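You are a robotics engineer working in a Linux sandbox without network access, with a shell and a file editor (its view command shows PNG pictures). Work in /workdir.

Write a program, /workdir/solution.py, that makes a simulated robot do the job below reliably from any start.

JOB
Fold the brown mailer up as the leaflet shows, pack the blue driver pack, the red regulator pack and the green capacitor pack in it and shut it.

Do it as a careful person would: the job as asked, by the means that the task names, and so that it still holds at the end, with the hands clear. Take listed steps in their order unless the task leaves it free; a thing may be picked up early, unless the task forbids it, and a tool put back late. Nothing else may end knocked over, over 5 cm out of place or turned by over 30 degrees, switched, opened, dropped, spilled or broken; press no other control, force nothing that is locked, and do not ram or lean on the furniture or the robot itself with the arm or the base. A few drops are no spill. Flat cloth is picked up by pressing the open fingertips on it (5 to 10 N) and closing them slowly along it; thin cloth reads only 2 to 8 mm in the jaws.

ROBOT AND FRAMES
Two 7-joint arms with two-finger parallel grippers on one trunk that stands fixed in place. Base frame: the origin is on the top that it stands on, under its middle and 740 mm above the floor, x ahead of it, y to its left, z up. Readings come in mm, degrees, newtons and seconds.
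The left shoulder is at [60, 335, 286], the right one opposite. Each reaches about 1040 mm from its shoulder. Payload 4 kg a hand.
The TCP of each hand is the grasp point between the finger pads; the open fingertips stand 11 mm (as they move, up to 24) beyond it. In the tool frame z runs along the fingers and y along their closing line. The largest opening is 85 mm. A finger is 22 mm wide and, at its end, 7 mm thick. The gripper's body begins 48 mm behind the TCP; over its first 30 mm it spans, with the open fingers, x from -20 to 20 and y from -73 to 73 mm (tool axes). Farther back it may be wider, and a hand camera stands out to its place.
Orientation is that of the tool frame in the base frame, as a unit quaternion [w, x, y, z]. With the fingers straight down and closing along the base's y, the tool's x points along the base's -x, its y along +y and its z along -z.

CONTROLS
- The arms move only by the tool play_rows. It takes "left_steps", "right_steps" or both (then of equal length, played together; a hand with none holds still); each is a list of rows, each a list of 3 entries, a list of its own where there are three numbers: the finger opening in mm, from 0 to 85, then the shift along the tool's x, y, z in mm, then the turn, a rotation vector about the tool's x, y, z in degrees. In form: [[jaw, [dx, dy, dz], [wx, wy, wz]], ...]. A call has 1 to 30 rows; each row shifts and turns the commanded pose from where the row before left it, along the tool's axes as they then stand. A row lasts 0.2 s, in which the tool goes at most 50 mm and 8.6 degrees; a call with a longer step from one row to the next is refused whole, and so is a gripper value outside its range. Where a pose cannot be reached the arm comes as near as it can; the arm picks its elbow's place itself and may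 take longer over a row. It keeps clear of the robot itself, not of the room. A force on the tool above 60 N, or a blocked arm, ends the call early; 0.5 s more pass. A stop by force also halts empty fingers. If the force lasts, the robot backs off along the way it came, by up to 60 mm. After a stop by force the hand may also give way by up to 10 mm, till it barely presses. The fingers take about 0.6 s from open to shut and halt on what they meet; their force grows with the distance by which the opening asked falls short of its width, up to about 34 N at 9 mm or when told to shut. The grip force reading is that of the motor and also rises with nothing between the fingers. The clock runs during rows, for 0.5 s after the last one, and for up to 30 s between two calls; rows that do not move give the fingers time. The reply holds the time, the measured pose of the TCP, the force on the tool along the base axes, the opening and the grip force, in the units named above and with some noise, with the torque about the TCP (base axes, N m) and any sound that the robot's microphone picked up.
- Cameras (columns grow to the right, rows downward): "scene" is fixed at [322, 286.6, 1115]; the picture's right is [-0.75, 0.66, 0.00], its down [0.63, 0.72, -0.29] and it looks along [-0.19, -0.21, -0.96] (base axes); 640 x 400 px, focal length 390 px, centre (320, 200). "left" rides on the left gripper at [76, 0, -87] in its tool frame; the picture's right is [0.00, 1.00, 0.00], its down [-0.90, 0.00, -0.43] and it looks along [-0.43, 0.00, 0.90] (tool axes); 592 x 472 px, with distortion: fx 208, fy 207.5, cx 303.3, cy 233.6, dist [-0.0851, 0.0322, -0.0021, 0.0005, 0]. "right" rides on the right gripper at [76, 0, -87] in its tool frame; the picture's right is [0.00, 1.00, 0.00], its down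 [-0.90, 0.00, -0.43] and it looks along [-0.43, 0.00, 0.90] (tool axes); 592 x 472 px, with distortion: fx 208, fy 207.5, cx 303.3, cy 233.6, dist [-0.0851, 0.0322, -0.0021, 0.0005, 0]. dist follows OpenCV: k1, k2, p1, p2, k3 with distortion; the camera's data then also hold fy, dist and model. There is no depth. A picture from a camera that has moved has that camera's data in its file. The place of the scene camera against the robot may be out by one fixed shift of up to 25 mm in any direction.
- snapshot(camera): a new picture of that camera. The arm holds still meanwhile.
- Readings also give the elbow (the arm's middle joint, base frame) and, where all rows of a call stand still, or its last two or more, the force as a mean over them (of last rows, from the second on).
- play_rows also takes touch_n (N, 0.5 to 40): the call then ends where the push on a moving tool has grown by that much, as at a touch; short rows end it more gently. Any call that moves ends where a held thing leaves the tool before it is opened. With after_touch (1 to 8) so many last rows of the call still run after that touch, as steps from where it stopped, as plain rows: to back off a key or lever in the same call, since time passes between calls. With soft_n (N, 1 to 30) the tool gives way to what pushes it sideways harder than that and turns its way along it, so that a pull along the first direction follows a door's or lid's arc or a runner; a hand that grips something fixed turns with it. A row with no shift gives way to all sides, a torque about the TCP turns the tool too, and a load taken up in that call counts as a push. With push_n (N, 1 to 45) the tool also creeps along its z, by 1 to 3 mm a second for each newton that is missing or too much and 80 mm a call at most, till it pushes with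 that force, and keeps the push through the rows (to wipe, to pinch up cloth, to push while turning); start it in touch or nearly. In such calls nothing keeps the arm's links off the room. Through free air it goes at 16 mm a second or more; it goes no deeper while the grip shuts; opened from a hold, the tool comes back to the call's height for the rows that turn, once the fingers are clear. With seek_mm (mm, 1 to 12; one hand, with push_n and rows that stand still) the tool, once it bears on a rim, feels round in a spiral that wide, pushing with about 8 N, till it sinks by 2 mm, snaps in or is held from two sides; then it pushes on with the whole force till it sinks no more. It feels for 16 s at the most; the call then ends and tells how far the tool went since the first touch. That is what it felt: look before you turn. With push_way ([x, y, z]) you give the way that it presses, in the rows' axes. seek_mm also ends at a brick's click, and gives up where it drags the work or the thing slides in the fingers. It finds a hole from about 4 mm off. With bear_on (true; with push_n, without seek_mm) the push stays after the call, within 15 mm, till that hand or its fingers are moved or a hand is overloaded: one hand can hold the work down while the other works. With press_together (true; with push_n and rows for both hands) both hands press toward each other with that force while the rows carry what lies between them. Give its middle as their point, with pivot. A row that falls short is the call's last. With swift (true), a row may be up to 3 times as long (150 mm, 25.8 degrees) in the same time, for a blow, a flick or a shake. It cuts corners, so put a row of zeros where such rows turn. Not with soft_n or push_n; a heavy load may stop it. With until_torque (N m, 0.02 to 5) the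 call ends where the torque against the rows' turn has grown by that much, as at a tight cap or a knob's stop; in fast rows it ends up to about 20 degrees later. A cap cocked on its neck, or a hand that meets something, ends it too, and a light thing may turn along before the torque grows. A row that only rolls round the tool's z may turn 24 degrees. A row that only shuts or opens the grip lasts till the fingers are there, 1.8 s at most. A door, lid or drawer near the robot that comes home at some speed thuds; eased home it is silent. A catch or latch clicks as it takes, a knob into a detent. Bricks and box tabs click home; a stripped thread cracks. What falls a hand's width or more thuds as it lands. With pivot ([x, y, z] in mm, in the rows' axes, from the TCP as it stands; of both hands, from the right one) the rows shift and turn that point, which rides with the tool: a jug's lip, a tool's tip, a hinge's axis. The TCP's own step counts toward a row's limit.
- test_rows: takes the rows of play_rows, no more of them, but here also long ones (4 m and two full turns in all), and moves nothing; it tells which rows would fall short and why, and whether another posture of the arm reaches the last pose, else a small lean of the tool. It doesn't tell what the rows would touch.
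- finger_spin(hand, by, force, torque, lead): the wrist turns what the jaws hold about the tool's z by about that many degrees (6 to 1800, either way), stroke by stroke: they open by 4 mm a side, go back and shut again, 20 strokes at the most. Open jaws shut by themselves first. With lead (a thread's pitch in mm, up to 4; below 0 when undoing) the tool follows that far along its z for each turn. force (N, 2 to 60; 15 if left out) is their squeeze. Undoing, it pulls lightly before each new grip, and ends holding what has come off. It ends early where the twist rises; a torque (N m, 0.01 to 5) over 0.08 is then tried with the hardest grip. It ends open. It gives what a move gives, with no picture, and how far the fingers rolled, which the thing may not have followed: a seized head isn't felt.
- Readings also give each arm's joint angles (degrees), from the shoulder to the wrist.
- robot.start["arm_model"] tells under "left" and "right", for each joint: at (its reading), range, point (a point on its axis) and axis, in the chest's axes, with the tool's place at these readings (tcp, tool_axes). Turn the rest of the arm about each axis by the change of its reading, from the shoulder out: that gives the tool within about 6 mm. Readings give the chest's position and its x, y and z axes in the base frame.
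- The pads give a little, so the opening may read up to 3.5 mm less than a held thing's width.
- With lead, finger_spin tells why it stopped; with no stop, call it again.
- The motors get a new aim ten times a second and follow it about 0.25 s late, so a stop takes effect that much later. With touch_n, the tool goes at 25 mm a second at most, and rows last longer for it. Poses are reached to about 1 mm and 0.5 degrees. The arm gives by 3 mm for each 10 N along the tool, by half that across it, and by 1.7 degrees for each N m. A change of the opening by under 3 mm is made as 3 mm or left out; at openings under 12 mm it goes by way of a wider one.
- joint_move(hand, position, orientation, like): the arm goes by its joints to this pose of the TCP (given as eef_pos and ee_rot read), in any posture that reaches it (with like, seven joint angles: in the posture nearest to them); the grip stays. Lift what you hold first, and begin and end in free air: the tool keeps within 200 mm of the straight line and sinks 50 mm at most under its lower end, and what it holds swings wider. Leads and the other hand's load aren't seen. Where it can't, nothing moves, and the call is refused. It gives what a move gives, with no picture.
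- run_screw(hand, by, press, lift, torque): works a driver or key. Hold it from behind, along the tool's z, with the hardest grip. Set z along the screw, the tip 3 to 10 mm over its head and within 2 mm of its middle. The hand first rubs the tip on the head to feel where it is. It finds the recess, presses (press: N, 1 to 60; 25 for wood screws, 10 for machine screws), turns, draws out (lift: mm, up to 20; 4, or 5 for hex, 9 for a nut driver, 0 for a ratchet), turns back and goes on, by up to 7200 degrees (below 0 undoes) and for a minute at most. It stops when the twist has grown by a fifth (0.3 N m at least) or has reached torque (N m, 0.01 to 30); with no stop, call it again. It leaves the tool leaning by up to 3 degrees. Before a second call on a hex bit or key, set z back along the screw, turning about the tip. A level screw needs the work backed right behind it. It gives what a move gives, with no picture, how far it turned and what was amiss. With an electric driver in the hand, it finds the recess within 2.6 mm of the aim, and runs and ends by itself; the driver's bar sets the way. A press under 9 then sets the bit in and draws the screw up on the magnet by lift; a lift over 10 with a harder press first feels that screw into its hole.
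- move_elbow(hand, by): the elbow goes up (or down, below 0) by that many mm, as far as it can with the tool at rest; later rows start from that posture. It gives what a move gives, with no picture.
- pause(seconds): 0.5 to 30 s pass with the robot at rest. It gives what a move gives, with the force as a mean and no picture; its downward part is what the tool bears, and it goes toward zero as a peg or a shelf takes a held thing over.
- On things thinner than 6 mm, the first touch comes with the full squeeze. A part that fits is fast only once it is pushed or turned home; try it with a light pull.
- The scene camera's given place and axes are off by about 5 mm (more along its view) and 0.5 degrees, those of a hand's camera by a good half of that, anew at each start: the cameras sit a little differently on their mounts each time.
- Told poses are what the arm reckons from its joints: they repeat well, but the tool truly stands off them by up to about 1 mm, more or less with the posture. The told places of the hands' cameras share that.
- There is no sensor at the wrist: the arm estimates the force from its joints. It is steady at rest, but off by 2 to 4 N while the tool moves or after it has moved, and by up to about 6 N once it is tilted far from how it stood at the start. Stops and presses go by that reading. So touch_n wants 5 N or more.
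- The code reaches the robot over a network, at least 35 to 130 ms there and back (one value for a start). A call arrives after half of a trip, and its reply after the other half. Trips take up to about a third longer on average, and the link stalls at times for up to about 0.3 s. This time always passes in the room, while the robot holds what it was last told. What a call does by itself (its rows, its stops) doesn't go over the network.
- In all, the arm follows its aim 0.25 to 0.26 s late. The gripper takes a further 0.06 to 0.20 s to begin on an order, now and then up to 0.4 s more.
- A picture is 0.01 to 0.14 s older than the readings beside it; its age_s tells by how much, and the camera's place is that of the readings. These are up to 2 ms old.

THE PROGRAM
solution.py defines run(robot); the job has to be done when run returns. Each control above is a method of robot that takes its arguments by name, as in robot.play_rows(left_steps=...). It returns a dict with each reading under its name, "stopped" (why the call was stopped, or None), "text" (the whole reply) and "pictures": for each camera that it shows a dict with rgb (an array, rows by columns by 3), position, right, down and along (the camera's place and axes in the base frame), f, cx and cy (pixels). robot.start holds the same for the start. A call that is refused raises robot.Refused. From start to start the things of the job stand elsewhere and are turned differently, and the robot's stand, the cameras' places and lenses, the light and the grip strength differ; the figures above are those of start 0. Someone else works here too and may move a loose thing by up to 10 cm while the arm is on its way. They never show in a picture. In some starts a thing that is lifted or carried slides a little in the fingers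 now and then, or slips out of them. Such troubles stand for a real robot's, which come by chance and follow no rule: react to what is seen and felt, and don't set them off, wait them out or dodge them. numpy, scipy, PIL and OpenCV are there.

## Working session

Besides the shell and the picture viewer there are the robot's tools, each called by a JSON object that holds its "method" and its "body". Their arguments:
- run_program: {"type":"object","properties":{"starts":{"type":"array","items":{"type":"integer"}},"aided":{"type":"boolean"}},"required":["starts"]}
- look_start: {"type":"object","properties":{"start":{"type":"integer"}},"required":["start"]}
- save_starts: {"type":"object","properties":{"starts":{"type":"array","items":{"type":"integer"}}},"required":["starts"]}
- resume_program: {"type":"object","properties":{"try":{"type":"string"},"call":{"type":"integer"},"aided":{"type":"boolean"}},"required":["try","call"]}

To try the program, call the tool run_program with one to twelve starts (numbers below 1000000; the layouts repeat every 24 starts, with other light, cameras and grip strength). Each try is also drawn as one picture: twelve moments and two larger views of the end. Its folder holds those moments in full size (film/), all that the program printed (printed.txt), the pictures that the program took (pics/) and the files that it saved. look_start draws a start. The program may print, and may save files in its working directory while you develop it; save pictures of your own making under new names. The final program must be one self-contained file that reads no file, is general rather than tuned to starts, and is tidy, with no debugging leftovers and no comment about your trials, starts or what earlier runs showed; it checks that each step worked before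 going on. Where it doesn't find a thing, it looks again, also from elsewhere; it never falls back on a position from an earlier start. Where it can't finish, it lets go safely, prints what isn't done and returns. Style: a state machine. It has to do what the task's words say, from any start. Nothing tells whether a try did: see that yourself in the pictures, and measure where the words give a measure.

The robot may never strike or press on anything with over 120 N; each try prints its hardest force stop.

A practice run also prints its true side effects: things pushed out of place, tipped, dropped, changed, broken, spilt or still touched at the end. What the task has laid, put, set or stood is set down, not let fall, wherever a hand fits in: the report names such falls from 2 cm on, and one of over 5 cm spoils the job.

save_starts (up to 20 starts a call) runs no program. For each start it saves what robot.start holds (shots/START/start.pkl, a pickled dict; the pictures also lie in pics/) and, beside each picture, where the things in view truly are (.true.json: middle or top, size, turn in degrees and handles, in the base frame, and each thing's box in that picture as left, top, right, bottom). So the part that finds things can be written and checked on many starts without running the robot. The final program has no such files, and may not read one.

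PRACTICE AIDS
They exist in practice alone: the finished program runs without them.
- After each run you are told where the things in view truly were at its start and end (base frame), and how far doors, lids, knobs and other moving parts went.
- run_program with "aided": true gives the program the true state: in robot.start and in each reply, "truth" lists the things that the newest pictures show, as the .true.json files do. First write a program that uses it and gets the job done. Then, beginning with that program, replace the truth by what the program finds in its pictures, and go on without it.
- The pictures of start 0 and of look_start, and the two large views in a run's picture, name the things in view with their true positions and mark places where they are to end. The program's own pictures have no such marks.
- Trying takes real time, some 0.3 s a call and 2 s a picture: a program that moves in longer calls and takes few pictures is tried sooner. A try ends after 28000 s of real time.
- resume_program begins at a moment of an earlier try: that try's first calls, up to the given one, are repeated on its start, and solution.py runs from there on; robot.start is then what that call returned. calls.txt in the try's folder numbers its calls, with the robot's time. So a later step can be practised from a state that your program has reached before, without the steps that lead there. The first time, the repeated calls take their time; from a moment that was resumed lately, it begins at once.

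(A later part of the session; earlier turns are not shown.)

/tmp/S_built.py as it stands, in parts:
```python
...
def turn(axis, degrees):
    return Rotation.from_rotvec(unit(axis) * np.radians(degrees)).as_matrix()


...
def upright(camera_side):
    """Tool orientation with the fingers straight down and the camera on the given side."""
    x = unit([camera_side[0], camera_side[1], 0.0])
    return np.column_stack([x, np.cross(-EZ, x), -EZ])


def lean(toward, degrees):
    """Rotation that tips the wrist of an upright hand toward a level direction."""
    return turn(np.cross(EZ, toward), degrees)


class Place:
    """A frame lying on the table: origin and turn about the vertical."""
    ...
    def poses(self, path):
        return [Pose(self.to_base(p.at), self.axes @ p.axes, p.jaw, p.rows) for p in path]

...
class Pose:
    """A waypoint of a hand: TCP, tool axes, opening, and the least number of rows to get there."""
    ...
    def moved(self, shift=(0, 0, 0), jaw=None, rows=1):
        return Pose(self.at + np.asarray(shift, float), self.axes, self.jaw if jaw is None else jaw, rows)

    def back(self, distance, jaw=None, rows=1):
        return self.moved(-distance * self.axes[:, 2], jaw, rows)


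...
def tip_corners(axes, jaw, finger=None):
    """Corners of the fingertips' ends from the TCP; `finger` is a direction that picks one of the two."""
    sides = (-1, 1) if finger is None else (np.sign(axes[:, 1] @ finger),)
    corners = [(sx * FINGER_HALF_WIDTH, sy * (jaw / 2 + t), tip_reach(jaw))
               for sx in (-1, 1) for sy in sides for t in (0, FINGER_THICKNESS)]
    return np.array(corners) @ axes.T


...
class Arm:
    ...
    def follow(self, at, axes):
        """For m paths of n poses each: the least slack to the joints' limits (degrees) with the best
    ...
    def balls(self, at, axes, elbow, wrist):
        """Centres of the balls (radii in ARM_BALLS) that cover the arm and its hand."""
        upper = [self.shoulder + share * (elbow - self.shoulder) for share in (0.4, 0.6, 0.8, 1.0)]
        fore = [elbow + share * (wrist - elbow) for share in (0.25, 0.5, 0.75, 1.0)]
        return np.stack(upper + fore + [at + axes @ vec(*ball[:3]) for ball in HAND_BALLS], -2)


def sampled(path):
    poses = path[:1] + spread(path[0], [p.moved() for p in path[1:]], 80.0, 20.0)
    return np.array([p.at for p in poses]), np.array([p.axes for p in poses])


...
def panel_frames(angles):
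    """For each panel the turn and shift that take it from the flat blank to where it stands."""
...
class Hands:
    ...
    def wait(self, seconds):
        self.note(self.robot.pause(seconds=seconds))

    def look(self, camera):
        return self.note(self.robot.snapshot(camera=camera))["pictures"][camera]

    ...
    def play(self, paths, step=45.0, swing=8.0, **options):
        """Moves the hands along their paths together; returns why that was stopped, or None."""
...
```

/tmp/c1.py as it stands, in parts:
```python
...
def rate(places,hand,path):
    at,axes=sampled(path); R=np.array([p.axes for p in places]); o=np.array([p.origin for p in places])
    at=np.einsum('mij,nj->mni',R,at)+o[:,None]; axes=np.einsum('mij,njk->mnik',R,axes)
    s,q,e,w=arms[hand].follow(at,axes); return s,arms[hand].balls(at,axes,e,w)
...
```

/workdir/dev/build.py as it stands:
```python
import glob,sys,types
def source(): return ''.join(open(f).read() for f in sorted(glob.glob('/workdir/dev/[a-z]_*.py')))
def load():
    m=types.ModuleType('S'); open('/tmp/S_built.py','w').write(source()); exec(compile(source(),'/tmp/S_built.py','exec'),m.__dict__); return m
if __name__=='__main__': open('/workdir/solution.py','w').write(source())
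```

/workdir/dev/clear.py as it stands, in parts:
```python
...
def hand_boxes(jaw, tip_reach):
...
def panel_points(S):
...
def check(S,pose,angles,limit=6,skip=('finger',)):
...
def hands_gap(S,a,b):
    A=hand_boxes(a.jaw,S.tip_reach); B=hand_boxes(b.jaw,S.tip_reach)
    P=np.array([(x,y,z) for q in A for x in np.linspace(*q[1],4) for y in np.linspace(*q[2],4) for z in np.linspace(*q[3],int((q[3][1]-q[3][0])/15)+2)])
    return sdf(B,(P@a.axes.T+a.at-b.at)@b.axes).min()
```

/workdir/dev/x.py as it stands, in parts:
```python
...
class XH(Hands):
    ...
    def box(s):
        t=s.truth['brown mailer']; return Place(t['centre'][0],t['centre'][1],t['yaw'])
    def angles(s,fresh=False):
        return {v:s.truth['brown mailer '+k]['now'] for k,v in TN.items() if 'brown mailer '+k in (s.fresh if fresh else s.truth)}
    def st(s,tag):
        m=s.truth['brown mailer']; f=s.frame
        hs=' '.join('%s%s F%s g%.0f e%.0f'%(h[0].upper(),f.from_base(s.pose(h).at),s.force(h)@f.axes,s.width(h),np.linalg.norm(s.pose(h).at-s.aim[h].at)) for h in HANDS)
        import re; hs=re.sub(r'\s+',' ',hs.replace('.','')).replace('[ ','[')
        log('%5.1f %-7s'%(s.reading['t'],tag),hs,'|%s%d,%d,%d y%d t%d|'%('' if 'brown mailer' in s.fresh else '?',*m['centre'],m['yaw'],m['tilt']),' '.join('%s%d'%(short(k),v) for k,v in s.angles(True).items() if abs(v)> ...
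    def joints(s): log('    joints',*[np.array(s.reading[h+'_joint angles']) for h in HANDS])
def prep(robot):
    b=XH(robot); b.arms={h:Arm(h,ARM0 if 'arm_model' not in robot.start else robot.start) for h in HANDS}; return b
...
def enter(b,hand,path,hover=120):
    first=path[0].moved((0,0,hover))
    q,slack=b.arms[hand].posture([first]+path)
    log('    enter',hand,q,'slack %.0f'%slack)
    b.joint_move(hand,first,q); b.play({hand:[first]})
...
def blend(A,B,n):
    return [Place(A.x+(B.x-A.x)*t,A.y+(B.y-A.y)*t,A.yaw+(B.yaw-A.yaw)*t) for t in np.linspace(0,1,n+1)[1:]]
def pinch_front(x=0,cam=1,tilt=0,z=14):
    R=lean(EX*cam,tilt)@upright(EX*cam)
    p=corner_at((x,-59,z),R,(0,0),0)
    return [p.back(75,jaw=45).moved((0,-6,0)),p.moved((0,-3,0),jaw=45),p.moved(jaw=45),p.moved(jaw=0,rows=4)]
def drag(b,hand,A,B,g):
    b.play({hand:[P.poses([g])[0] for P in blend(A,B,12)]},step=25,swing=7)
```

```bash
cd /workdir
cat >> dev/f_ops.py <<'E'


def pushing(angles, name, x, y, axes, top=None, rows=1):
    """Shut fingers against the outer face of a panel, the middle of their tips level with the panel's
    point (x, y). `top` is the y of a free edge that the fingers cross."""
    frame, shift = panel_frames(angles)[name]
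    corners = tip_corners(axes, 0.0) @ frame
    middle = corners.mean(0)
    corners = corners - middle
    if top is not None:
        shaft = -axes[:, 2] @ frame
        corners = np.vstack([corners, corners + np.outer((top - y - corners[:, 1]) / shaft[1], shaft)])
    return Pose(frame @ (vec(x, y, -corners[:, 2].max()) - middle) + shift, axes, 0.0, rows)


def ear_sweep(angles, wall, side, axes, steps):
    """Fingertip poses that swing an ear round its crease, through (angle, height on the ear) steps."""
    way = 1 if wall == "back" else -1
    name = (wall + " ear", side)
    return [pushing({**angles, name: angle}, name, side * (EAR_CREASE + 38), way * (HALF_WIDTH + high), axes,
                    top=way * (HALF_WIDTH + 62)) for angle, high in steps]
E
python3 - <<'E'
s=open('/workdir/dev/x.py').read()
s=s.replace("R=lean(EX*cam,tilt)@upright(EX*cam)","R=lean(EX,tilt)@upright(EX*cam)")
open('/workdir/dev/x.py','w').write(s)
E
cat > /tmp/c2.py <<'E'
import sys; sys.path.insert(0,'/workdir/dev'); sys.path.insert(0,'/tmp')
from x import *; import clear; from c1 import rate,arms,MAST,MR
ang={'front':90,'back':71,'lid':-12}
g=pinch_front(-60,1,-25)[-1]; print(clear.check(S,g,ang))
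for wall,R,steps in(('back',lean(EX,15)@lean(-EY,18)@upright(-EY),((-25,35),(0,35),(30,32),(60,28),(90,22),(120,20),(140,20),(157,20))),
                    ('front',lean(EX,10)@lean(-EY,0)@upright(EX),((-25,38),(0,38),(30,38),(60,38),(90,38),(120,38),(140,38),(155,38)))):
    path=ear_sweep(ang,wall,1,R,steps)
    for (e,_),p in zip(steps,path):
        print(wall,e,p.at,clear.check(S,p,{**ang,(wall+' ear',1):max(e,0)},10),'%.0f'%clear.hands_gap(S,p,g))
    for B in(Place(250,0,90),Place(250,-50,70),Place(250,0,50)):
        sw,bw=rate([B],'left',path); sh,bh=rate([B],'right',[g]); print(B,sw,sh,gap(bw,ARM_BALLS,bh,ARM_BALLS).min())
    ang[wall+' ear',1]=88
E
python3 /tmp/c2.py
```

```text
['finger/front -2', 'link/front -2', 'link/front ear-1 -2']
back -25 [118. 113.  39.] ['link/back 4', 'link/lid -4', 'link/back ear+1 3', 'link/wing+1 -4', 'body/wing+1 1', 'box/wing+1 -11'] 114
back 0 [139.  98.  45.] ['finger/back ear+1 4', 'link/back ear+1 -2', 'link/wing+1 -4', 'box/wing+1 -1'] 132
back 30 [149.  70.  51.] ['finger/back ear+1 4', 'link/back ear+1 0'] 134
back 60 [135.  38.  58.] ['finger/back ear+1 2', 'link/back ear+1 5'] 108
back 90 [111.  23.  57.] ['finger/back ear+1 1', 'link/back ear+1 5'] 81
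back 120 [92. 22. 55.] ['finger/back ear+1 0'] 63
back 140 [79. 26. 53.] ['finger/back ear+1 1'] 53
back 157 [70. 34. 51.] ['finger/back ear+1 1'] 47
(250.0, 0.0, 90.0 deg) [-8.] [10.] 63.997563473477356
(250.0, -50.0, 70.0 deg) [24.] [-19.] 63.997563473477314
(250.0, 0.0, 50.0 deg) [38.] [-25.] 63.99756347347734
front -25 [127. -88.  63.] [] 99
front 0 [137. -68.  63.] ['finger/front ear+1 -0'] 109
front 30 [139. -52.  63.] ['finger/front ear+1 1'] 110
front 60 [131. -33.  63.] ['finger/front ear+1 0'] 102
front 90 [112. -21.  63.] ['finger/front ear+1 0'] 83
front 120 [ 93. -19.  63.] ['finger/front ear+1 1'] 64
front 140 [ 79. -24.  63.] ['finger/front ear+1 1'] 51
front 155 [ 70. -31.  63.] ['finger/front ear+1 0', 'link/front ear+1 9'] 42
(250.0, 0.0, 90.0 deg) [13.] [10.] 49.07455819790735
(250.0, -50.0, 70.0 deg) [44.] [-19.] 49.07455819790732
(250.0, 0.0, 50.0 deg) [52.] [-25.] 49.07455819790732
```

```bash
cd /workdir; cat > /tmp/c2.py <<'E'
import sys; sys.path.insert(0,'/workdir/dev'); sys.path.insert(0,'/tmp')
from x import *; import clear
def mind(p,ang,names):
    B=clear.hand_boxes(0,tip_reach); F=panel_frames(ang); P=np.vstack([clear.panel_points(S)[n]@F[n][0].T+F[n][1] for n in names])
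    Q=(P-p.at)@p.axes; Q=Q[(np.abs(Q[:,1])<110)&(Q[:,2]<50)&(np.abs(Q[:,0])<130)]
    return clear.sdf(B,Q).min()-1.5 if len(Q) else 50
res=[]
for out in(0,15,25,35,45):
  for fw in(-20,0,10,20,30):
    best=(-99,)
    for yaw in(-90,-60,-30,0,90,120):
      R=lean(EX,out)@lean(-EY,fw)@upright(turn(EZ,yaw)@EX)
      d=99
      for ang in({'back':71,'lid':-12},{'back':77,'lid':-8}):
        p=ear_sweep(ang,'back',1,R,((0,42),))[0].moved((4,12,0))
        d=min(d,mind(p,ang,['lid',('wing',1),'flap']))
      best=max(best,(d,yaw))
    print(out,fw,'%.0f yaw %d'%best,end=' | ')
  print()
E
python3 /tmp/c2.py
```

```text
0 -20 -12 yaw 0 | 0 0 -13 yaw 0 | 0 10 -7 yaw 0 | 0 20 -4 yaw 0 | 0 30 -4 yaw -30 | 
15 -20 -4 yaw 90 | 15 0 -4 yaw 90 | 15 10 -4 yaw 0 | 15 20 -4 yaw 0 | 15 30 -3 yaw -30 | 
25 -20 -4 yaw -30 | 25 0 -4 yaw 120 | 25 10 2 yaw 0 | 25 20 5 yaw 0 | 25 30 6 yaw 0 | 
35 -20 6 yaw 0 | 35 0 7 yaw 0 | 35 10 8 yaw 0 | 35 20 13 yaw 0 | 35 30 17 yaw 0 | 
45 -20 20 yaw 0 | 45 0 22 yaw 0 | 45 10 24 yaw 0 | 45 20 25 yaw 0 | 45 30 23 yaw 0 | 
```

```bash
cd /workdir; cat >> dev/x.py <<'E'
def rate(arms,places,hand,path):
    at,axes=sampled(path); R=np.array([p.axes for p in places]); o=np.array([p.origin for p in places])
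    at=np.einsum('mij,nj->mni',R,at)+o[:,None]; axes=np.einsum('mij,njk->mnik',R,axes)
    s,q,e,w=arms[hand].follow(at,axes); return s,arms[hand].balls(at,axes,e,w)
def do_ear(b,B,hand,wall,side,ang,first=False):
    out=EX*side
    if wall=='back':
        steps=((0,36,40,5),(30,32,40,8),(60,28,38,10),(90,22,35,12),(120,20,30,14),(140,20,27,15),(157,20,25,15))
    else:
        steps=((0,38,15,5),(30,38,15,3),(60,38,15,0),(90,38,15,0),(120,38,15,0),(140,38,15,0),(155,38,15,0))
    path=[ear_sweep(ang,wall,side,lean(out,o)@lean(-EY,f)@upright(out),((e,h),))[0] for e,h,o,f in steps]
    p0=path[0].moved((0,14 if wall=='back' else -14,0))
    pre=[p0.back(70),p0]
    if first: enter(b,hand,B.poses(pre+path),hover=60)
    else: b.play({hand:B.poses([pre[0].moved((0,0,50))])})
    b.play({hand:B.poses(pre)}); b.st(wall+' in')
    for k in(0,3,5): b.play({hand:B.poses(path[k:{0:3,3:5,5:7}[k]])},step=20); b.st('e%d'%k)
    b.wait(4); b.st('held')
    b.play({hand:B.poses(path[5:2:-1]+[path[3].moved(15*out),path[3].moved(15*out).back(70)])}); b.st('out')
E
cat > solution.py <<'E'
import sys; sys.path.insert(0,'/workdir/dev')
from x import *
def run(robot):
    b=prep(robot); b.look('scene'); A=b.frame=b.box()
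    for h in HANDS: b.aim[h]=b.aim[h].moved(jaw=0)
    b.play({'left':[b.aim['left'].back(90)],'right':[b.aim['right'].back(130)]})
    b.play({'left':[Pose(vec(500,330,130),b.aim['left'].axes,0),Pose(vec(500,330,260),upright(EX),0)]})
    g=pinch_front(-60,1,-20); B=Place(255,100,30)
    b.play({'right':[Pose(vec(200,-30,200),b.aim['right'].axes,0)]})
    enter(b,'right',A.poses(g)+[P.poses(g[-1:])[0] for P in blend(A,B,4)],hover=60)
    b.play({'right':A.poses(g)}); b.st('pinch')
    drag(b,'right',A,B,g[-1]); b.frame=B; b.look('scene'); b.st('dragged'); b.joints()
    B=b.frame=b.box(); ang=b.angles()
    do_ear(b,B,'left','back',1,ang,True); b.look('left')
    do_ear(b,B,'left','front',1,ang); b.look('left'); b.look('scene'); b.st('end')
E

```

```text
(no output)
```

{"method": "resume_program", "body": {"try": "020_start17", "call": 63, "aided": true}}

```text
start 17: the program ran to its end; ended at 208 s after 28 calls; force stops 0; side effects: spares box front is still touched; picture: runs/021_start17/film.png
truly, at the start (base frame, mm): brown mailer middle [248.0, -1.0, 2.0], turned 77.0 degrees; blue driver pack middle [242.0, -440.0, 11.0], turned -122.0 degrees; brown mailer inside top [244.0, 0.0, 3.0], turned 77.0 degrees; red regulator pack middle [369.0, 340.0, 11.0], turned -89.0 degrees; green capacitor pack middle [194.0, -334.0, 11.0], turned -9.0 degrees; brown mailer right front ear middle [365.0, 96.0, 2.0], turned to -0.0 degrees (shut 90.0, open 0.0); brown mailer left front ear middle [309.0, -140.0, 2.0], turned to -0.0 degrees (shut 90.0, open 0.0); brown mailer left inner wall middle [201.0, -201.0, 2.0], turned to 0.0 degrees (shut 90.0, open 0.0); brown mailer left wall top middle [209.0, -165.0, 2.0], turned to 0.0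 degrees (shut 90.0, open 0.0); brown mailer front wall middle [338.0, -22.0, 2.0], turned to 0.0 degrees (shut 90.0, open 0.0); brown mailer left outer wall middle [218.0, -130.0, 2.0], turned to -0.0 degrees (shut 90.0, open 0.0); brown mailer right wall top middle [287.0, 163.0, 2.0], turned to 0.0 degrees (shut 90.0, open 0.0); brown mailer right outer wall middle [278.0, 127.0, 2.0], turned to -0.0 degrees (shut 90.0, open 0.0); brown mailer right inner wall middle [295.0, 199.0, 2.0], turned to 0.0 degrees (shut 90.0, open 0.0); brown mailer left back ear middle [131.0, -98.0, 2.0], turned to 0.0 degrees (shut 90.0, open 0.0)
truly, at the end (base frame, mm): brown mailer middle [254.0, 100.0, 2.0], turned 30.0 degrees; blue driver pack middle [242.0, -440.0, 11.0], turned -122.0 degrees; brown mailer inside top [252.0, 104.0, 4.0], turned 30.0 degrees; red regulator pack middle [369.0, 340.0, 11.0], turned -89.0 degrees; green capacitor pack middle [194.0, -334.0, 11.0], turned -9.0 degrees; brown mailer left front ear middle [179.0, -12.0, 34.0], turned to -1.0 degrees (shut 90.0, open 0.0); brown mailer front wall middle [284.0, 49.0, 36.0], turned to 89.7 degrees (shut 90.0, open 0.0); brown mailer left outer wall middle [140.0, 34.0, 2.0], turned to 0.3 degrees (shut 90.0, open 0.0); brown mailer right front ear middle [353.0, 120.0, 35.0], turned to 90.3 degrees (shut 90.0, open 0.0); brown mailer left wall top middle [108.0, 16.0, 2.0], turned to -0.0 degrees (shut 90.0, open 0.0); brown mailer right back ear middle [313.0, 193.0, 43.0], turned to 85.6 degrees (shut 90.0, open 0.0); brown mailer right outer wall middle [369.0, 167.0, 2.0], turned to 0.1 degrees (shut 90.0, open 0.0); brown mailer right wall top middle [401.0, 185.0, 2.0], turned to -0.0 degrees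 (shut 90.0, open 0.0); brown mailer right inner wall middle [432.0, 203.0, 3.0], turned to -0.0 degrees (shut 90.0, open 0.0); brown mailer left back ear middle [113.0, 103.0, 30.0], turned to 0.1 degrees (shut 90.0, open 0.0); brown mailer back wall middle [217.0, 165.0, 32.0], turned to 63.1 degrees (shut 90.0, open 0.0)
truly, parts that move: brown mailer right front ear turns from 90 (shut) to 0 (open) degrees: -0 at the start, -1.1 to 157.2 on the way, 90.3 at the end; brown mailer left front ear turns from 90 (shut) to 0 (open) degrees: -0 at the start, -1.1 to -0 on the way, -1 at the end; brown mailer left inner wall turns from 90 (shut) to 0 (open) degrees: 0 at the start, 0 to 0 on the way, -0 at the end; brown mailer left wall top turns from 90 (shut) to 0 (open) degrees: 0 at the start, 0 to 0 on the way, -0 at the end; brown mailer front wall turns from 90 (shut) to 0 (open) degrees: 0 at the start, 0 to 91.8 on the way, 89.7 at the end; brown mailer left outer wall turns from 90 (shut) to 0 (open) degrees: -0 at the start, -0 to 0.3 on the way, 0.3 at the end; brown mailer right wall top turns from 90 (shut) to 0 (open) degrees: 0 at the start, 0 to 0 on the way, -0 at the end; brown mailer right outer wall turns from 90 (shut) to 0 (open) degrees: -0 at the start, -0 to 0.5 on the way, 0.1 at the end
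```

```bash
cd /workdir; cat $(ls -d runs/*|tail -1)/log.txt; tail -1 $(ls -d runs/*|tail -1)/calls.txt
```

```text
    enter right [  82.   30.   -0.   97.   16.   67. -141.] slack 22
167.8 pinch   L[-110 356 260] F[-1 -2 0] g0 e1 R[-68 -60 36] F[0 0 0] g3 e1 |298,17,2 y-50 t0| F89 B68 L-12 fe--1 fe+-1
178.8 dragged L[328 76 260] F[-2 1 0] g0 e1 R[-69 -59 36] F[-0 -1 1] g3 e1 |254,100,2 y30 t0| F89 B64 L-12 fe--1 fe+-1
    joints [-23.  24. -33.  90.  14.  70. -12.] [ 102.   38.   37.  135.   79.   -8. -125.]
    enter left [ -4.  40.   0.  94. -12.  85. -19.] slack 32
183.4 back in L[148 112 41] F[-1 0 3] g0 e1 R[-68 -60 36] F[0 -1 1] g3 e1 |254,100,2 y30 t0| F89 B64 fe--1
185.0 e0      L[141 44 56] F[-1 0 2] g0 e0 R[-68 -60 36] F[-1 -1 1] g3 e1 |255,99,4 y30 t2| F91 fe--1 fe+-1 be+44
186.8 e3      L[97 28 57] F[-1 -0 0] g0 e1 R[-67 -59 37] F[0 -0 2] g3 e0 |254,101,2 y31 t0| F89 B70 fe--1 fe+-1 be+119
187.8 e5      L[74 42 51] F[-1 -0 3] g0 e1 R[-67 -59 37] F[1 1 2] g3 e1 |254,101,2 y31 t0| F89 B63 L-12 fe--1 fe+-1 be+151
192.4 held    L[73 41 51] F[-2 -0 2] g0 e1 R[-67 -59 36] F[0 -1 1] g3 e0 |254,101,2 y30 t0| F89 B57 L-12 fe--1 fe+-1 be+149
194.2 out     L[175 16 114] F[-1 -1 3] g0 e1 R[-68 -59 36] F[1 0 1] g3 e0 |254,100,2 y30 t0| F89 fe--1 fe+-1 be+85
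197.0 front in L[139 -83 62] F[-4 1 2] g0 e1 R[-68 -59 36] F[1 0 1] g3 e1 |254,100,2 y30 t0| F89 B60 fe--1 fe+-1 be+85
198.4 e0      L[134 -33 63] F[-0 2 1] g0 e1 R[-68 -59 37] F[-1 3 1] g3 e1 |252,101,2 y31 t0| F89 B61 fe--1 fe+53 be+85
199.6 e3      L[95 -18 64] F[1 -0 -0] g0 e1 R[-67 -60 37] F[0 1 1] g3 e0 |254,100,2 y30 t0| F89 B62 fe--1 fe+119 be+85
200.6 e5      L[72 -30 63] F[0 2 1] g0 e1 R[-67 -60 36] F[1 1 0] g3 e0 |254,100,2 y30 t0| F89 B62 fe--1 fe+157 be+85
205.2 held    L[72 -30 63] F[0 3 1] g0 e1 R[-67 -60 36] F[1 0 0] g3 e0 |255,100,2 y30 t0| F89 B62 fe--1 fe+156 be+85
207.2 out     L[147 -20 130] F[1 1 0] g0 e1 R[-67 -59 37] F[1 0 2] g3 e0 |254,100,2 y30 t0| F89 B63 fe--1 fe+90 be+85
207.2 end     L[147 -20 130] F[1 1 0] g0 e1 R[-67 -59 37] F[1 0 2] g3 e0 |254,100,2 y30 t0| F89 B63 fe--1 fe+90 be+85
91 207.4 s snapshot
```

```bash
cd /workdir; ls; ls dev; wc -l dev/*.py
```

```text
dev
pics
runs
shots
solution.py
start0
tmp
__pycache__
a_geom.py
b_kin.py
build.py
c_model.py
clear.py
d_bot.py
f_ops.py
lib0.py
maps.py
maps2.py
vis0.py
x.py
  125 dev/a_geom.py
  112 dev/b_kin.py
    5 dev/build.py
   57 dev/c_model.py
   50 dev/clear.py
   70 dev/d_bot.py
   62 dev/f_ops.py
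   78 dev/lib0.py
   17 dev/maps.py
   29 dev/maps2.py
   15 dev/vis0.py
   75 dev/x.py
  695 total
```

```bash
cd /workdir; cat dev/a_geom.py dev/b_kin.py dev/c_model.py
```

```text
import cv2
import numpy as np
from scipy.spatial.transform import Rotation

HANDS = ("left", "right")
OTHER = {"left": "right", "right": "left"}
SIDE = {"left": 1, "right": -1}
EX, EY, EZ = np.eye(3)


# ---------------------------------------------------------------- geometry

def vec(*values):
    return np.array(values, float)


def unit(v):
    return np.asarray(v, float) / np.linalg.norm(v)


def turn(axis, degrees):
    return Rotation.from_rotvec(unit(axis) * np.radians(degrees)).as_matrix()


def cos(degrees):
    return np.cos(np.radians(degrees))


def sin(degrees):
    return np.sin(np.radians(degrees))


def wrap(degrees):
    return (degrees + 180.0) % 360.0 - 180.0


def upright(camera_side):
    """Tool orientation with the fingers straight down and the camera on the given side."""
    x = unit([camera_side[0], camera_side[1], 0.0])
    return np.column_stack([x, np.cross(-EZ, x), -EZ])


def lean(toward, degrees):
    """Rotation that tips the wrist of an upright hand toward a level direction."""
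    return turn(np.cross(EZ, toward), degrees)


class Place:
    """A frame lying on the table: origin and turn about the vertical."""

    def __init__(self, x, y, yaw):
        self.x, self.y, self.yaw = float(x), float(y), float(yaw)
        self.origin = vec(x, y, 0)
        self.axes = turn(EZ, yaw)

    def to_base(self, points):
        return np.asarray(points, float) @ self.axes.T + self.origin

    def from_base(self, points):
        return (np.asarray(points, float) - self.origin) @ self.axes

    def poses(self, path):
        return [Pose(self.to_base(p.at), self.axes @ p.axes, p.jaw, p.rows) for p in path]

    def __repr__(self):
        return f"({self.x:.1f}, {self.y:.1f}, {self.yaw:.1f} deg)"


class Pose:
    """A waypoint of a hand: TCP, tool axes, opening, and the least number of rows to get there."""

    def __init__(self, at, axes, jaw, rows=1):
        self.at, self.axes, self.jaw, self.rows = np.asarray(at, float), axes, float(jaw), rows

    def moved(self, shift=(0, 0, 0), jaw=None, rows=1):
        return Pose(self.at + np.asarray(shift, float), self.axes, self.jaw if jaw is None else jaw, rows)

    def back(self, distance, jaw=None, rows=1):
        return self.moved(-distance * self.axes[:, 2], jaw, rows)


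FINGER_HALF_WIDTH = 11.0
FINGER_THICKNESS = 7.5


def tip_reach(jaw):
    """How far the fingertips stand beyond the TCP at this opening."""
    return np.sqrt(57.15 ** 2 - (jaw / 2 - 5.3) ** 2) - 32.9


def tip_corners(axes, jaw, finger=None):
    """Corners of the fingertips' ends from the TCP; `finger` is a direction that picks one of the two."""
    sides = (-1, 1) if finger is None else (np.sign(axes[:, 1] @ finger),)
    corners = [(sx * FINGER_HALF_WIDTH, sy * (jaw / 2 + t), tip_reach(jaw))
               for sx in (-1, 1) for sy in sides for t in (0, FINGER_THICKNESS)]
    return np.array(corners) @ axes.T


def tip_at(point, axes, jaw=0.0, toward=(), finger=None, rows=1):
    """The pose that puts the middle of the fingertip at `point`, or, along each of the
    mutually square directions in `toward`, its foremost corner."""
    corners = tip_corners(axes, jaw, finger)
    offset = corners.mean(0)
    for direction in toward:
        offset = offset + direction * ((corners @ direction).max() - offset @ direction)
    return Pose(np.asarray(point, float) - offset, axes, jaw, rows)


def between(a, b, share):
    spin = Rotation.from_matrix(a.axes.T @ b.axes).as_rotvec()
    return Pose(a.at + share * (b.at - a.at), a.axes @ Rotation.from_rotvec(share * spin).as_matrix(),
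                a.jaw + share * (b.jaw - a.jaw))


def spread(start, path, step, swing):
    """The path cut into steps of at most `step` mm and `swing` degrees."""
    poses = []
    for goal in path:
        angle = np.degrees(Rotation.from_matrix(start.axes.T @ goal.axes).magnitude())
        count = int(max(goal.rows, np.ceil(np.linalg.norm(goal.at - start.at) / step), np.ceil(angle / swing)))
        for i in range(1, count + 1):
            poses.append(between(start, goal, i / count).moved(jaw=goal.jaw))
        start = goal
    return poses


# ---------------------------------------------------------------- arm model

SWIVELS = vec(-30, -15, 0, 15, 30)
HAND_BALLS = [(0, 0, -250, 48), (0, 0, -200, 48), (0, 0, -155, 46), (-12, 0, -105, 46), (65, 0, -160, 42),
              (72, 0, -105, 34), (0, 40, -65, 30), (0, -40, -65, 30), (0, 0, -30, 28), (0, 0, 8, 15)]
ARM_BALLS = vec(*[55] * 4, *[50] * 4, *[ball[3] for ball in HAND_BALLS])


class Arm:
    """Shoulder-elbow-wrist model of one arm, for choosing among ways to do a step."""

    def __init__(self, hand, start):
        model = start["arm_model"][hand]
        points = np.array(model["point"]) + np.array(start["chest position"])
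        tcp = np.array(model["tcp"]) + np.array(start["chest position"])
        self.hand = hand
        self.shoulder = vec(points[0][0], points[0][1], points[1][2])
        self.upper = np.linalg.norm(points[3] - points[1])
        self.fore = np.linalg.norm(points[5] - points[3])
        self.tool = np.linalg.norm(tcp - points[5])
        self.low, self.high = np.array(model["range"], float).T
        mirror = -np.sign(model["axis"][0][2])
        self.signs = np.array([mirror, 1, mirror, 1, mirror, 1, mirror])
        self.roll_zero = 0.0
        tool_axes = np.array(model["tool_axes"]).T
        joints, _, _ = self.solve(tcp[None], tool_axes[None], np.array([self.swivel(points[3], points[5])]))
        self.roll_zero = 90.0 * np.round((model["at"][6] - joints[0, 0, 6]) * mirror / 90.0)

    def elbow_axes(self, wrist):
        along = wrist - self.shoulder
        reach = np.linalg.norm(along, axis=-1, keepdims=True)
        along = along / reach
        up = EZ - along * along[..., 2:]
        up = up / np.linalg.norm(up, axis=-1, keepdims=True)
        return reach, along, up, np.cross(up, along)

    def swivel(self, elbow, wrist):
        _, _, up, left = self.elbow_axes(wrist)
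        return np.degrees(np.arctan2((elbow - self.shoulder) @ left, (elbow - self.shoulder) @ up))

    def solve(self, at, axes, swivels):
        """Joint readings, elbows and wrists for n poses and k elbow swivels (arrays of n by k)."""
        wrist = at - self.tool * axes[:, :, 2]
        reach, along, up, left = (a[:, None] for a in self.elbow_axes(wrist))
        share = np.clip((self.upper ** 2 + reach ** 2 - self.fore ** 2) / (2 * self.upper * reach), -1, 1)
        out = cos(swivels)[None, :, None] * up + sin(swivels)[None, :, None] * left
        upper = share * along + np.sqrt(1 - share ** 2) * out
        elbow = self.shoulder + self.upper * upper
        wrist = np.broadcast_to(wrist[:, None], elbow.shape)
        fore = wrist - elbow
        stretch = np.linalg.norm(fore, axis=-1) - self.fore
        fore = fore / np.linalg.norm(fore, axis=-1, keepdims=True)
        x, y, z = (np.broadcast_to(e, elbow.shape) for e in (EX, EY, EZ))
        angles = []
        for link in (upper, fore, np.broadcast_to(axes[:, None, :, 2], elbow.shape)):
            roll = np.arctan2((link * y).sum(-1), (link * x).sum(-1))[..., None]
            pitch = np.arccos(np.clip((link * z).sum(-1), -1, 1))[..., None]
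            x, y = np.cos(roll) * x + np.sin(roll) * y, np.cos(roll) * y - np.sin(roll) * x
            x, z = np.cos(pitch) * x - np.sin(pitch) * z, link
            angles += [roll, pitch]
        tool_x = axes[:, None, :, 0]
        angles.append(np.arctan2((tool_x * y).sum(-1), (tool_x * x).sum(-1))[..., None])
        joints = np.degrees(np.concatenate(angles, -1))
        joints[..., 0] *= -1
        joints[..., 6] += self.roll_zero
        joints = wrap(joints) * self.signs
        joints[..., 3] -= np.maximum(stretch, 0)
        return joints, elbow, wrist


    def follow(self, at, axes):
        """For m paths of n poses each: the least slack to the joints' limits (degrees) with the best
        elbow swivel, and the joint angles, elbows and wrists along the way."""
        m, n = at.shape[:2]
        joints, elbow, wrist = (a.reshape(m, n, len(SWIVELS), -1)
                                for a in self.solve(at.reshape(-1, 3), axes.reshape(-1, 3, 3), SWIVELS))
        roll = np.unwrap(joints[..., 4], period=180, axis=1)
        roll -= 180 * np.sign(roll[:, :1]) * (np.abs(roll[:, :1]) > 125)
        flips = np.round((roll - joints[..., 4]) / 180)
        joints[..., 4] = roll
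        joints[..., 5] *= 1 - 2 * (flips % 2)
        joints[..., 6] = np.unwrap(wrap(joints[..., 6] + 180 * flips), period=360, axis=1)
        slack = np.minimum(joints - self.low, self.high - joints)
        slack[..., 3] = np.minimum(2 * (self.high[3] - joints[..., 3]), joints[..., 3] - 10)
        slack[..., 4] = np.minimum(slack[..., 4], 75 - np.abs(np.diff(roll, axis=1, prepend=roll[:, :1])))
        slack = slack.min((1, 3)) - 0.25 * np.abs(SWIVELS)
        pick = np.arange(m), slice(None), np.argmax(np.minimum(slack, 25 - 0.1 * np.abs(SWIVELS)), axis=1)
        return slack[pick[0], pick[2]], joints[pick], elbow[pick], wrist[pick]

    def posture(self, path):
        """The joint angles to begin a path with, and the least slack that they leave along it."""
        at, axes = sampled(path)
        slack, joints, _, _ = self.follow(at[None], axes[None])
        return joints[0, 0], slack[0]

    def balls(self, at, axes, elbow, wrist):
        """Centres of the balls (radii in ARM_BALLS) that cover the arm and its hand."""
        upper = [self.shoulder + share * (elbow - self.shoulder) for share in (0.4, 0.6, 0.8, 1.0)]
        fore = [elbow + share * (wrist - elbow) for share in (0.25, 0.5, 0.75, 1.0)]
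        return np.stack(upper + fore + [at + axes @ vec(*ball[:3]) for ball in HAND_BALLS], -2)


def sampled(path):
    poses = path[:1] + spread(path[0], [p.moved() for p in path[1:]], 80.0, 20.0)
    return np.array([p.at for p in poses]), np.array([p.axes for p in poses])


def gap(centres, radii, other_centres, other_radii):
    """Least distance between two sets of balls, over the last two axes of each."""
    apart = np.linalg.norm(centres[..., :, None, :] - other_centres[..., None, :, :], axis=-1)
    return (apart - radii[:, None] - other_radii).min((-1, -2))


# ---------------------------------------------------------------- the mailer
# Its frame: origin under the middle of the bottom, x along the length, y toward the lid.

CARD = 3.0
HALF_LENGTH, HALF_WIDTH, WALL = 98.0, 59.0, 67.0
EAR_CREASE, WING_CREASE = 95.0, 87.0
WALL_TOP, INNER_WALL, SIDE_END = 7.0, 65.0, 237.0
LID, FLAP = 115.0, 62.0


def mirrored(half):
    return half + [(-x, y) for x, y in reversed(half)]


def mailer_panels():
    """name: (parent, point on the crease, way from the crease into the panel, flat outline)"""
    panels = {
        "bottom": (None, (0, 0), (0, 1), mirrored([(98, -59), (98, 59)])),
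        "front": ("bottom", (0, -59), (0, -1),
                  mirrored([(4, -116.5), (9, -121), (10, -126), (95, -126), (95, -59)])),
        "back": ("bottom", (0, 59), (0, 1), mirrored([(95, 59), (95, 126)])),
        "lid": ("back", (0, 126), (0, 1), mirrored([(87, 126), (87, 241)])),
        "flap": ("lid", (0, 241), (0, 1), mirrored([(83, 241), (83, 280), (80, 292), (72, 300), (60, 303)])),
    }
    for s in (1, -1):
        for name, parent, crease, outline in (
                ("front ear", "front", 95, [(95, -61), (150, -61), (150, -111), (128, -123), (95, -123)]),
                ("back ear", "back", 95, [(95, 61), (150, 61), (150, 111), (128, 123), (95, 123)]),
                ("outer", "bottom", 98, [(98, -59), (165, -59), (165, 59), (98, 59)]),
                ("top", ("outer", s), 165, [(165, -57), (172, -57), (172, 57), (165, 57)]),
                ("inner", ("top", s), 172, [(172, -56), (237, -54), (237, 54), (172, 56)]),
                ("wing", "lid", 87, [(87, 130), (115, 143), (137, 162), (146, 180), (146, 215),
                                     (135, 228), (87, 238)])):
            panels[name, s] = (parent, (s * crease, 0), (s, 0), [(s * x, y) for x, y in outline])
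    return panels


PANELS = mailer_panels()


def panel_frames(angles):
    """For each panel the turn and shift that take it from the flat blank to where it stands."""
    frames = {"bottom": (np.eye(3), np.zeros(3))}
    for name, (parent, point, way, _) in PANELS.items():
        if parent is not None:
            fold = cv2.Rodrigues(np.radians(angles.get(name, 0.0)) * vec(way[1], -way[0], 0))[0]
            pivot = vec(*point, CARD / 2)
            axes, shift = frames[parent]
            frames[name] = (axes @ fold, axes @ (pivot - fold @ pivot) + shift)
    return frames


def on_panel(angles, name, x, y, z=CARD / 2):
    axes, shift = panel_frames(angles)[name]
    return axes @ vec(x, y, z) + shift
```

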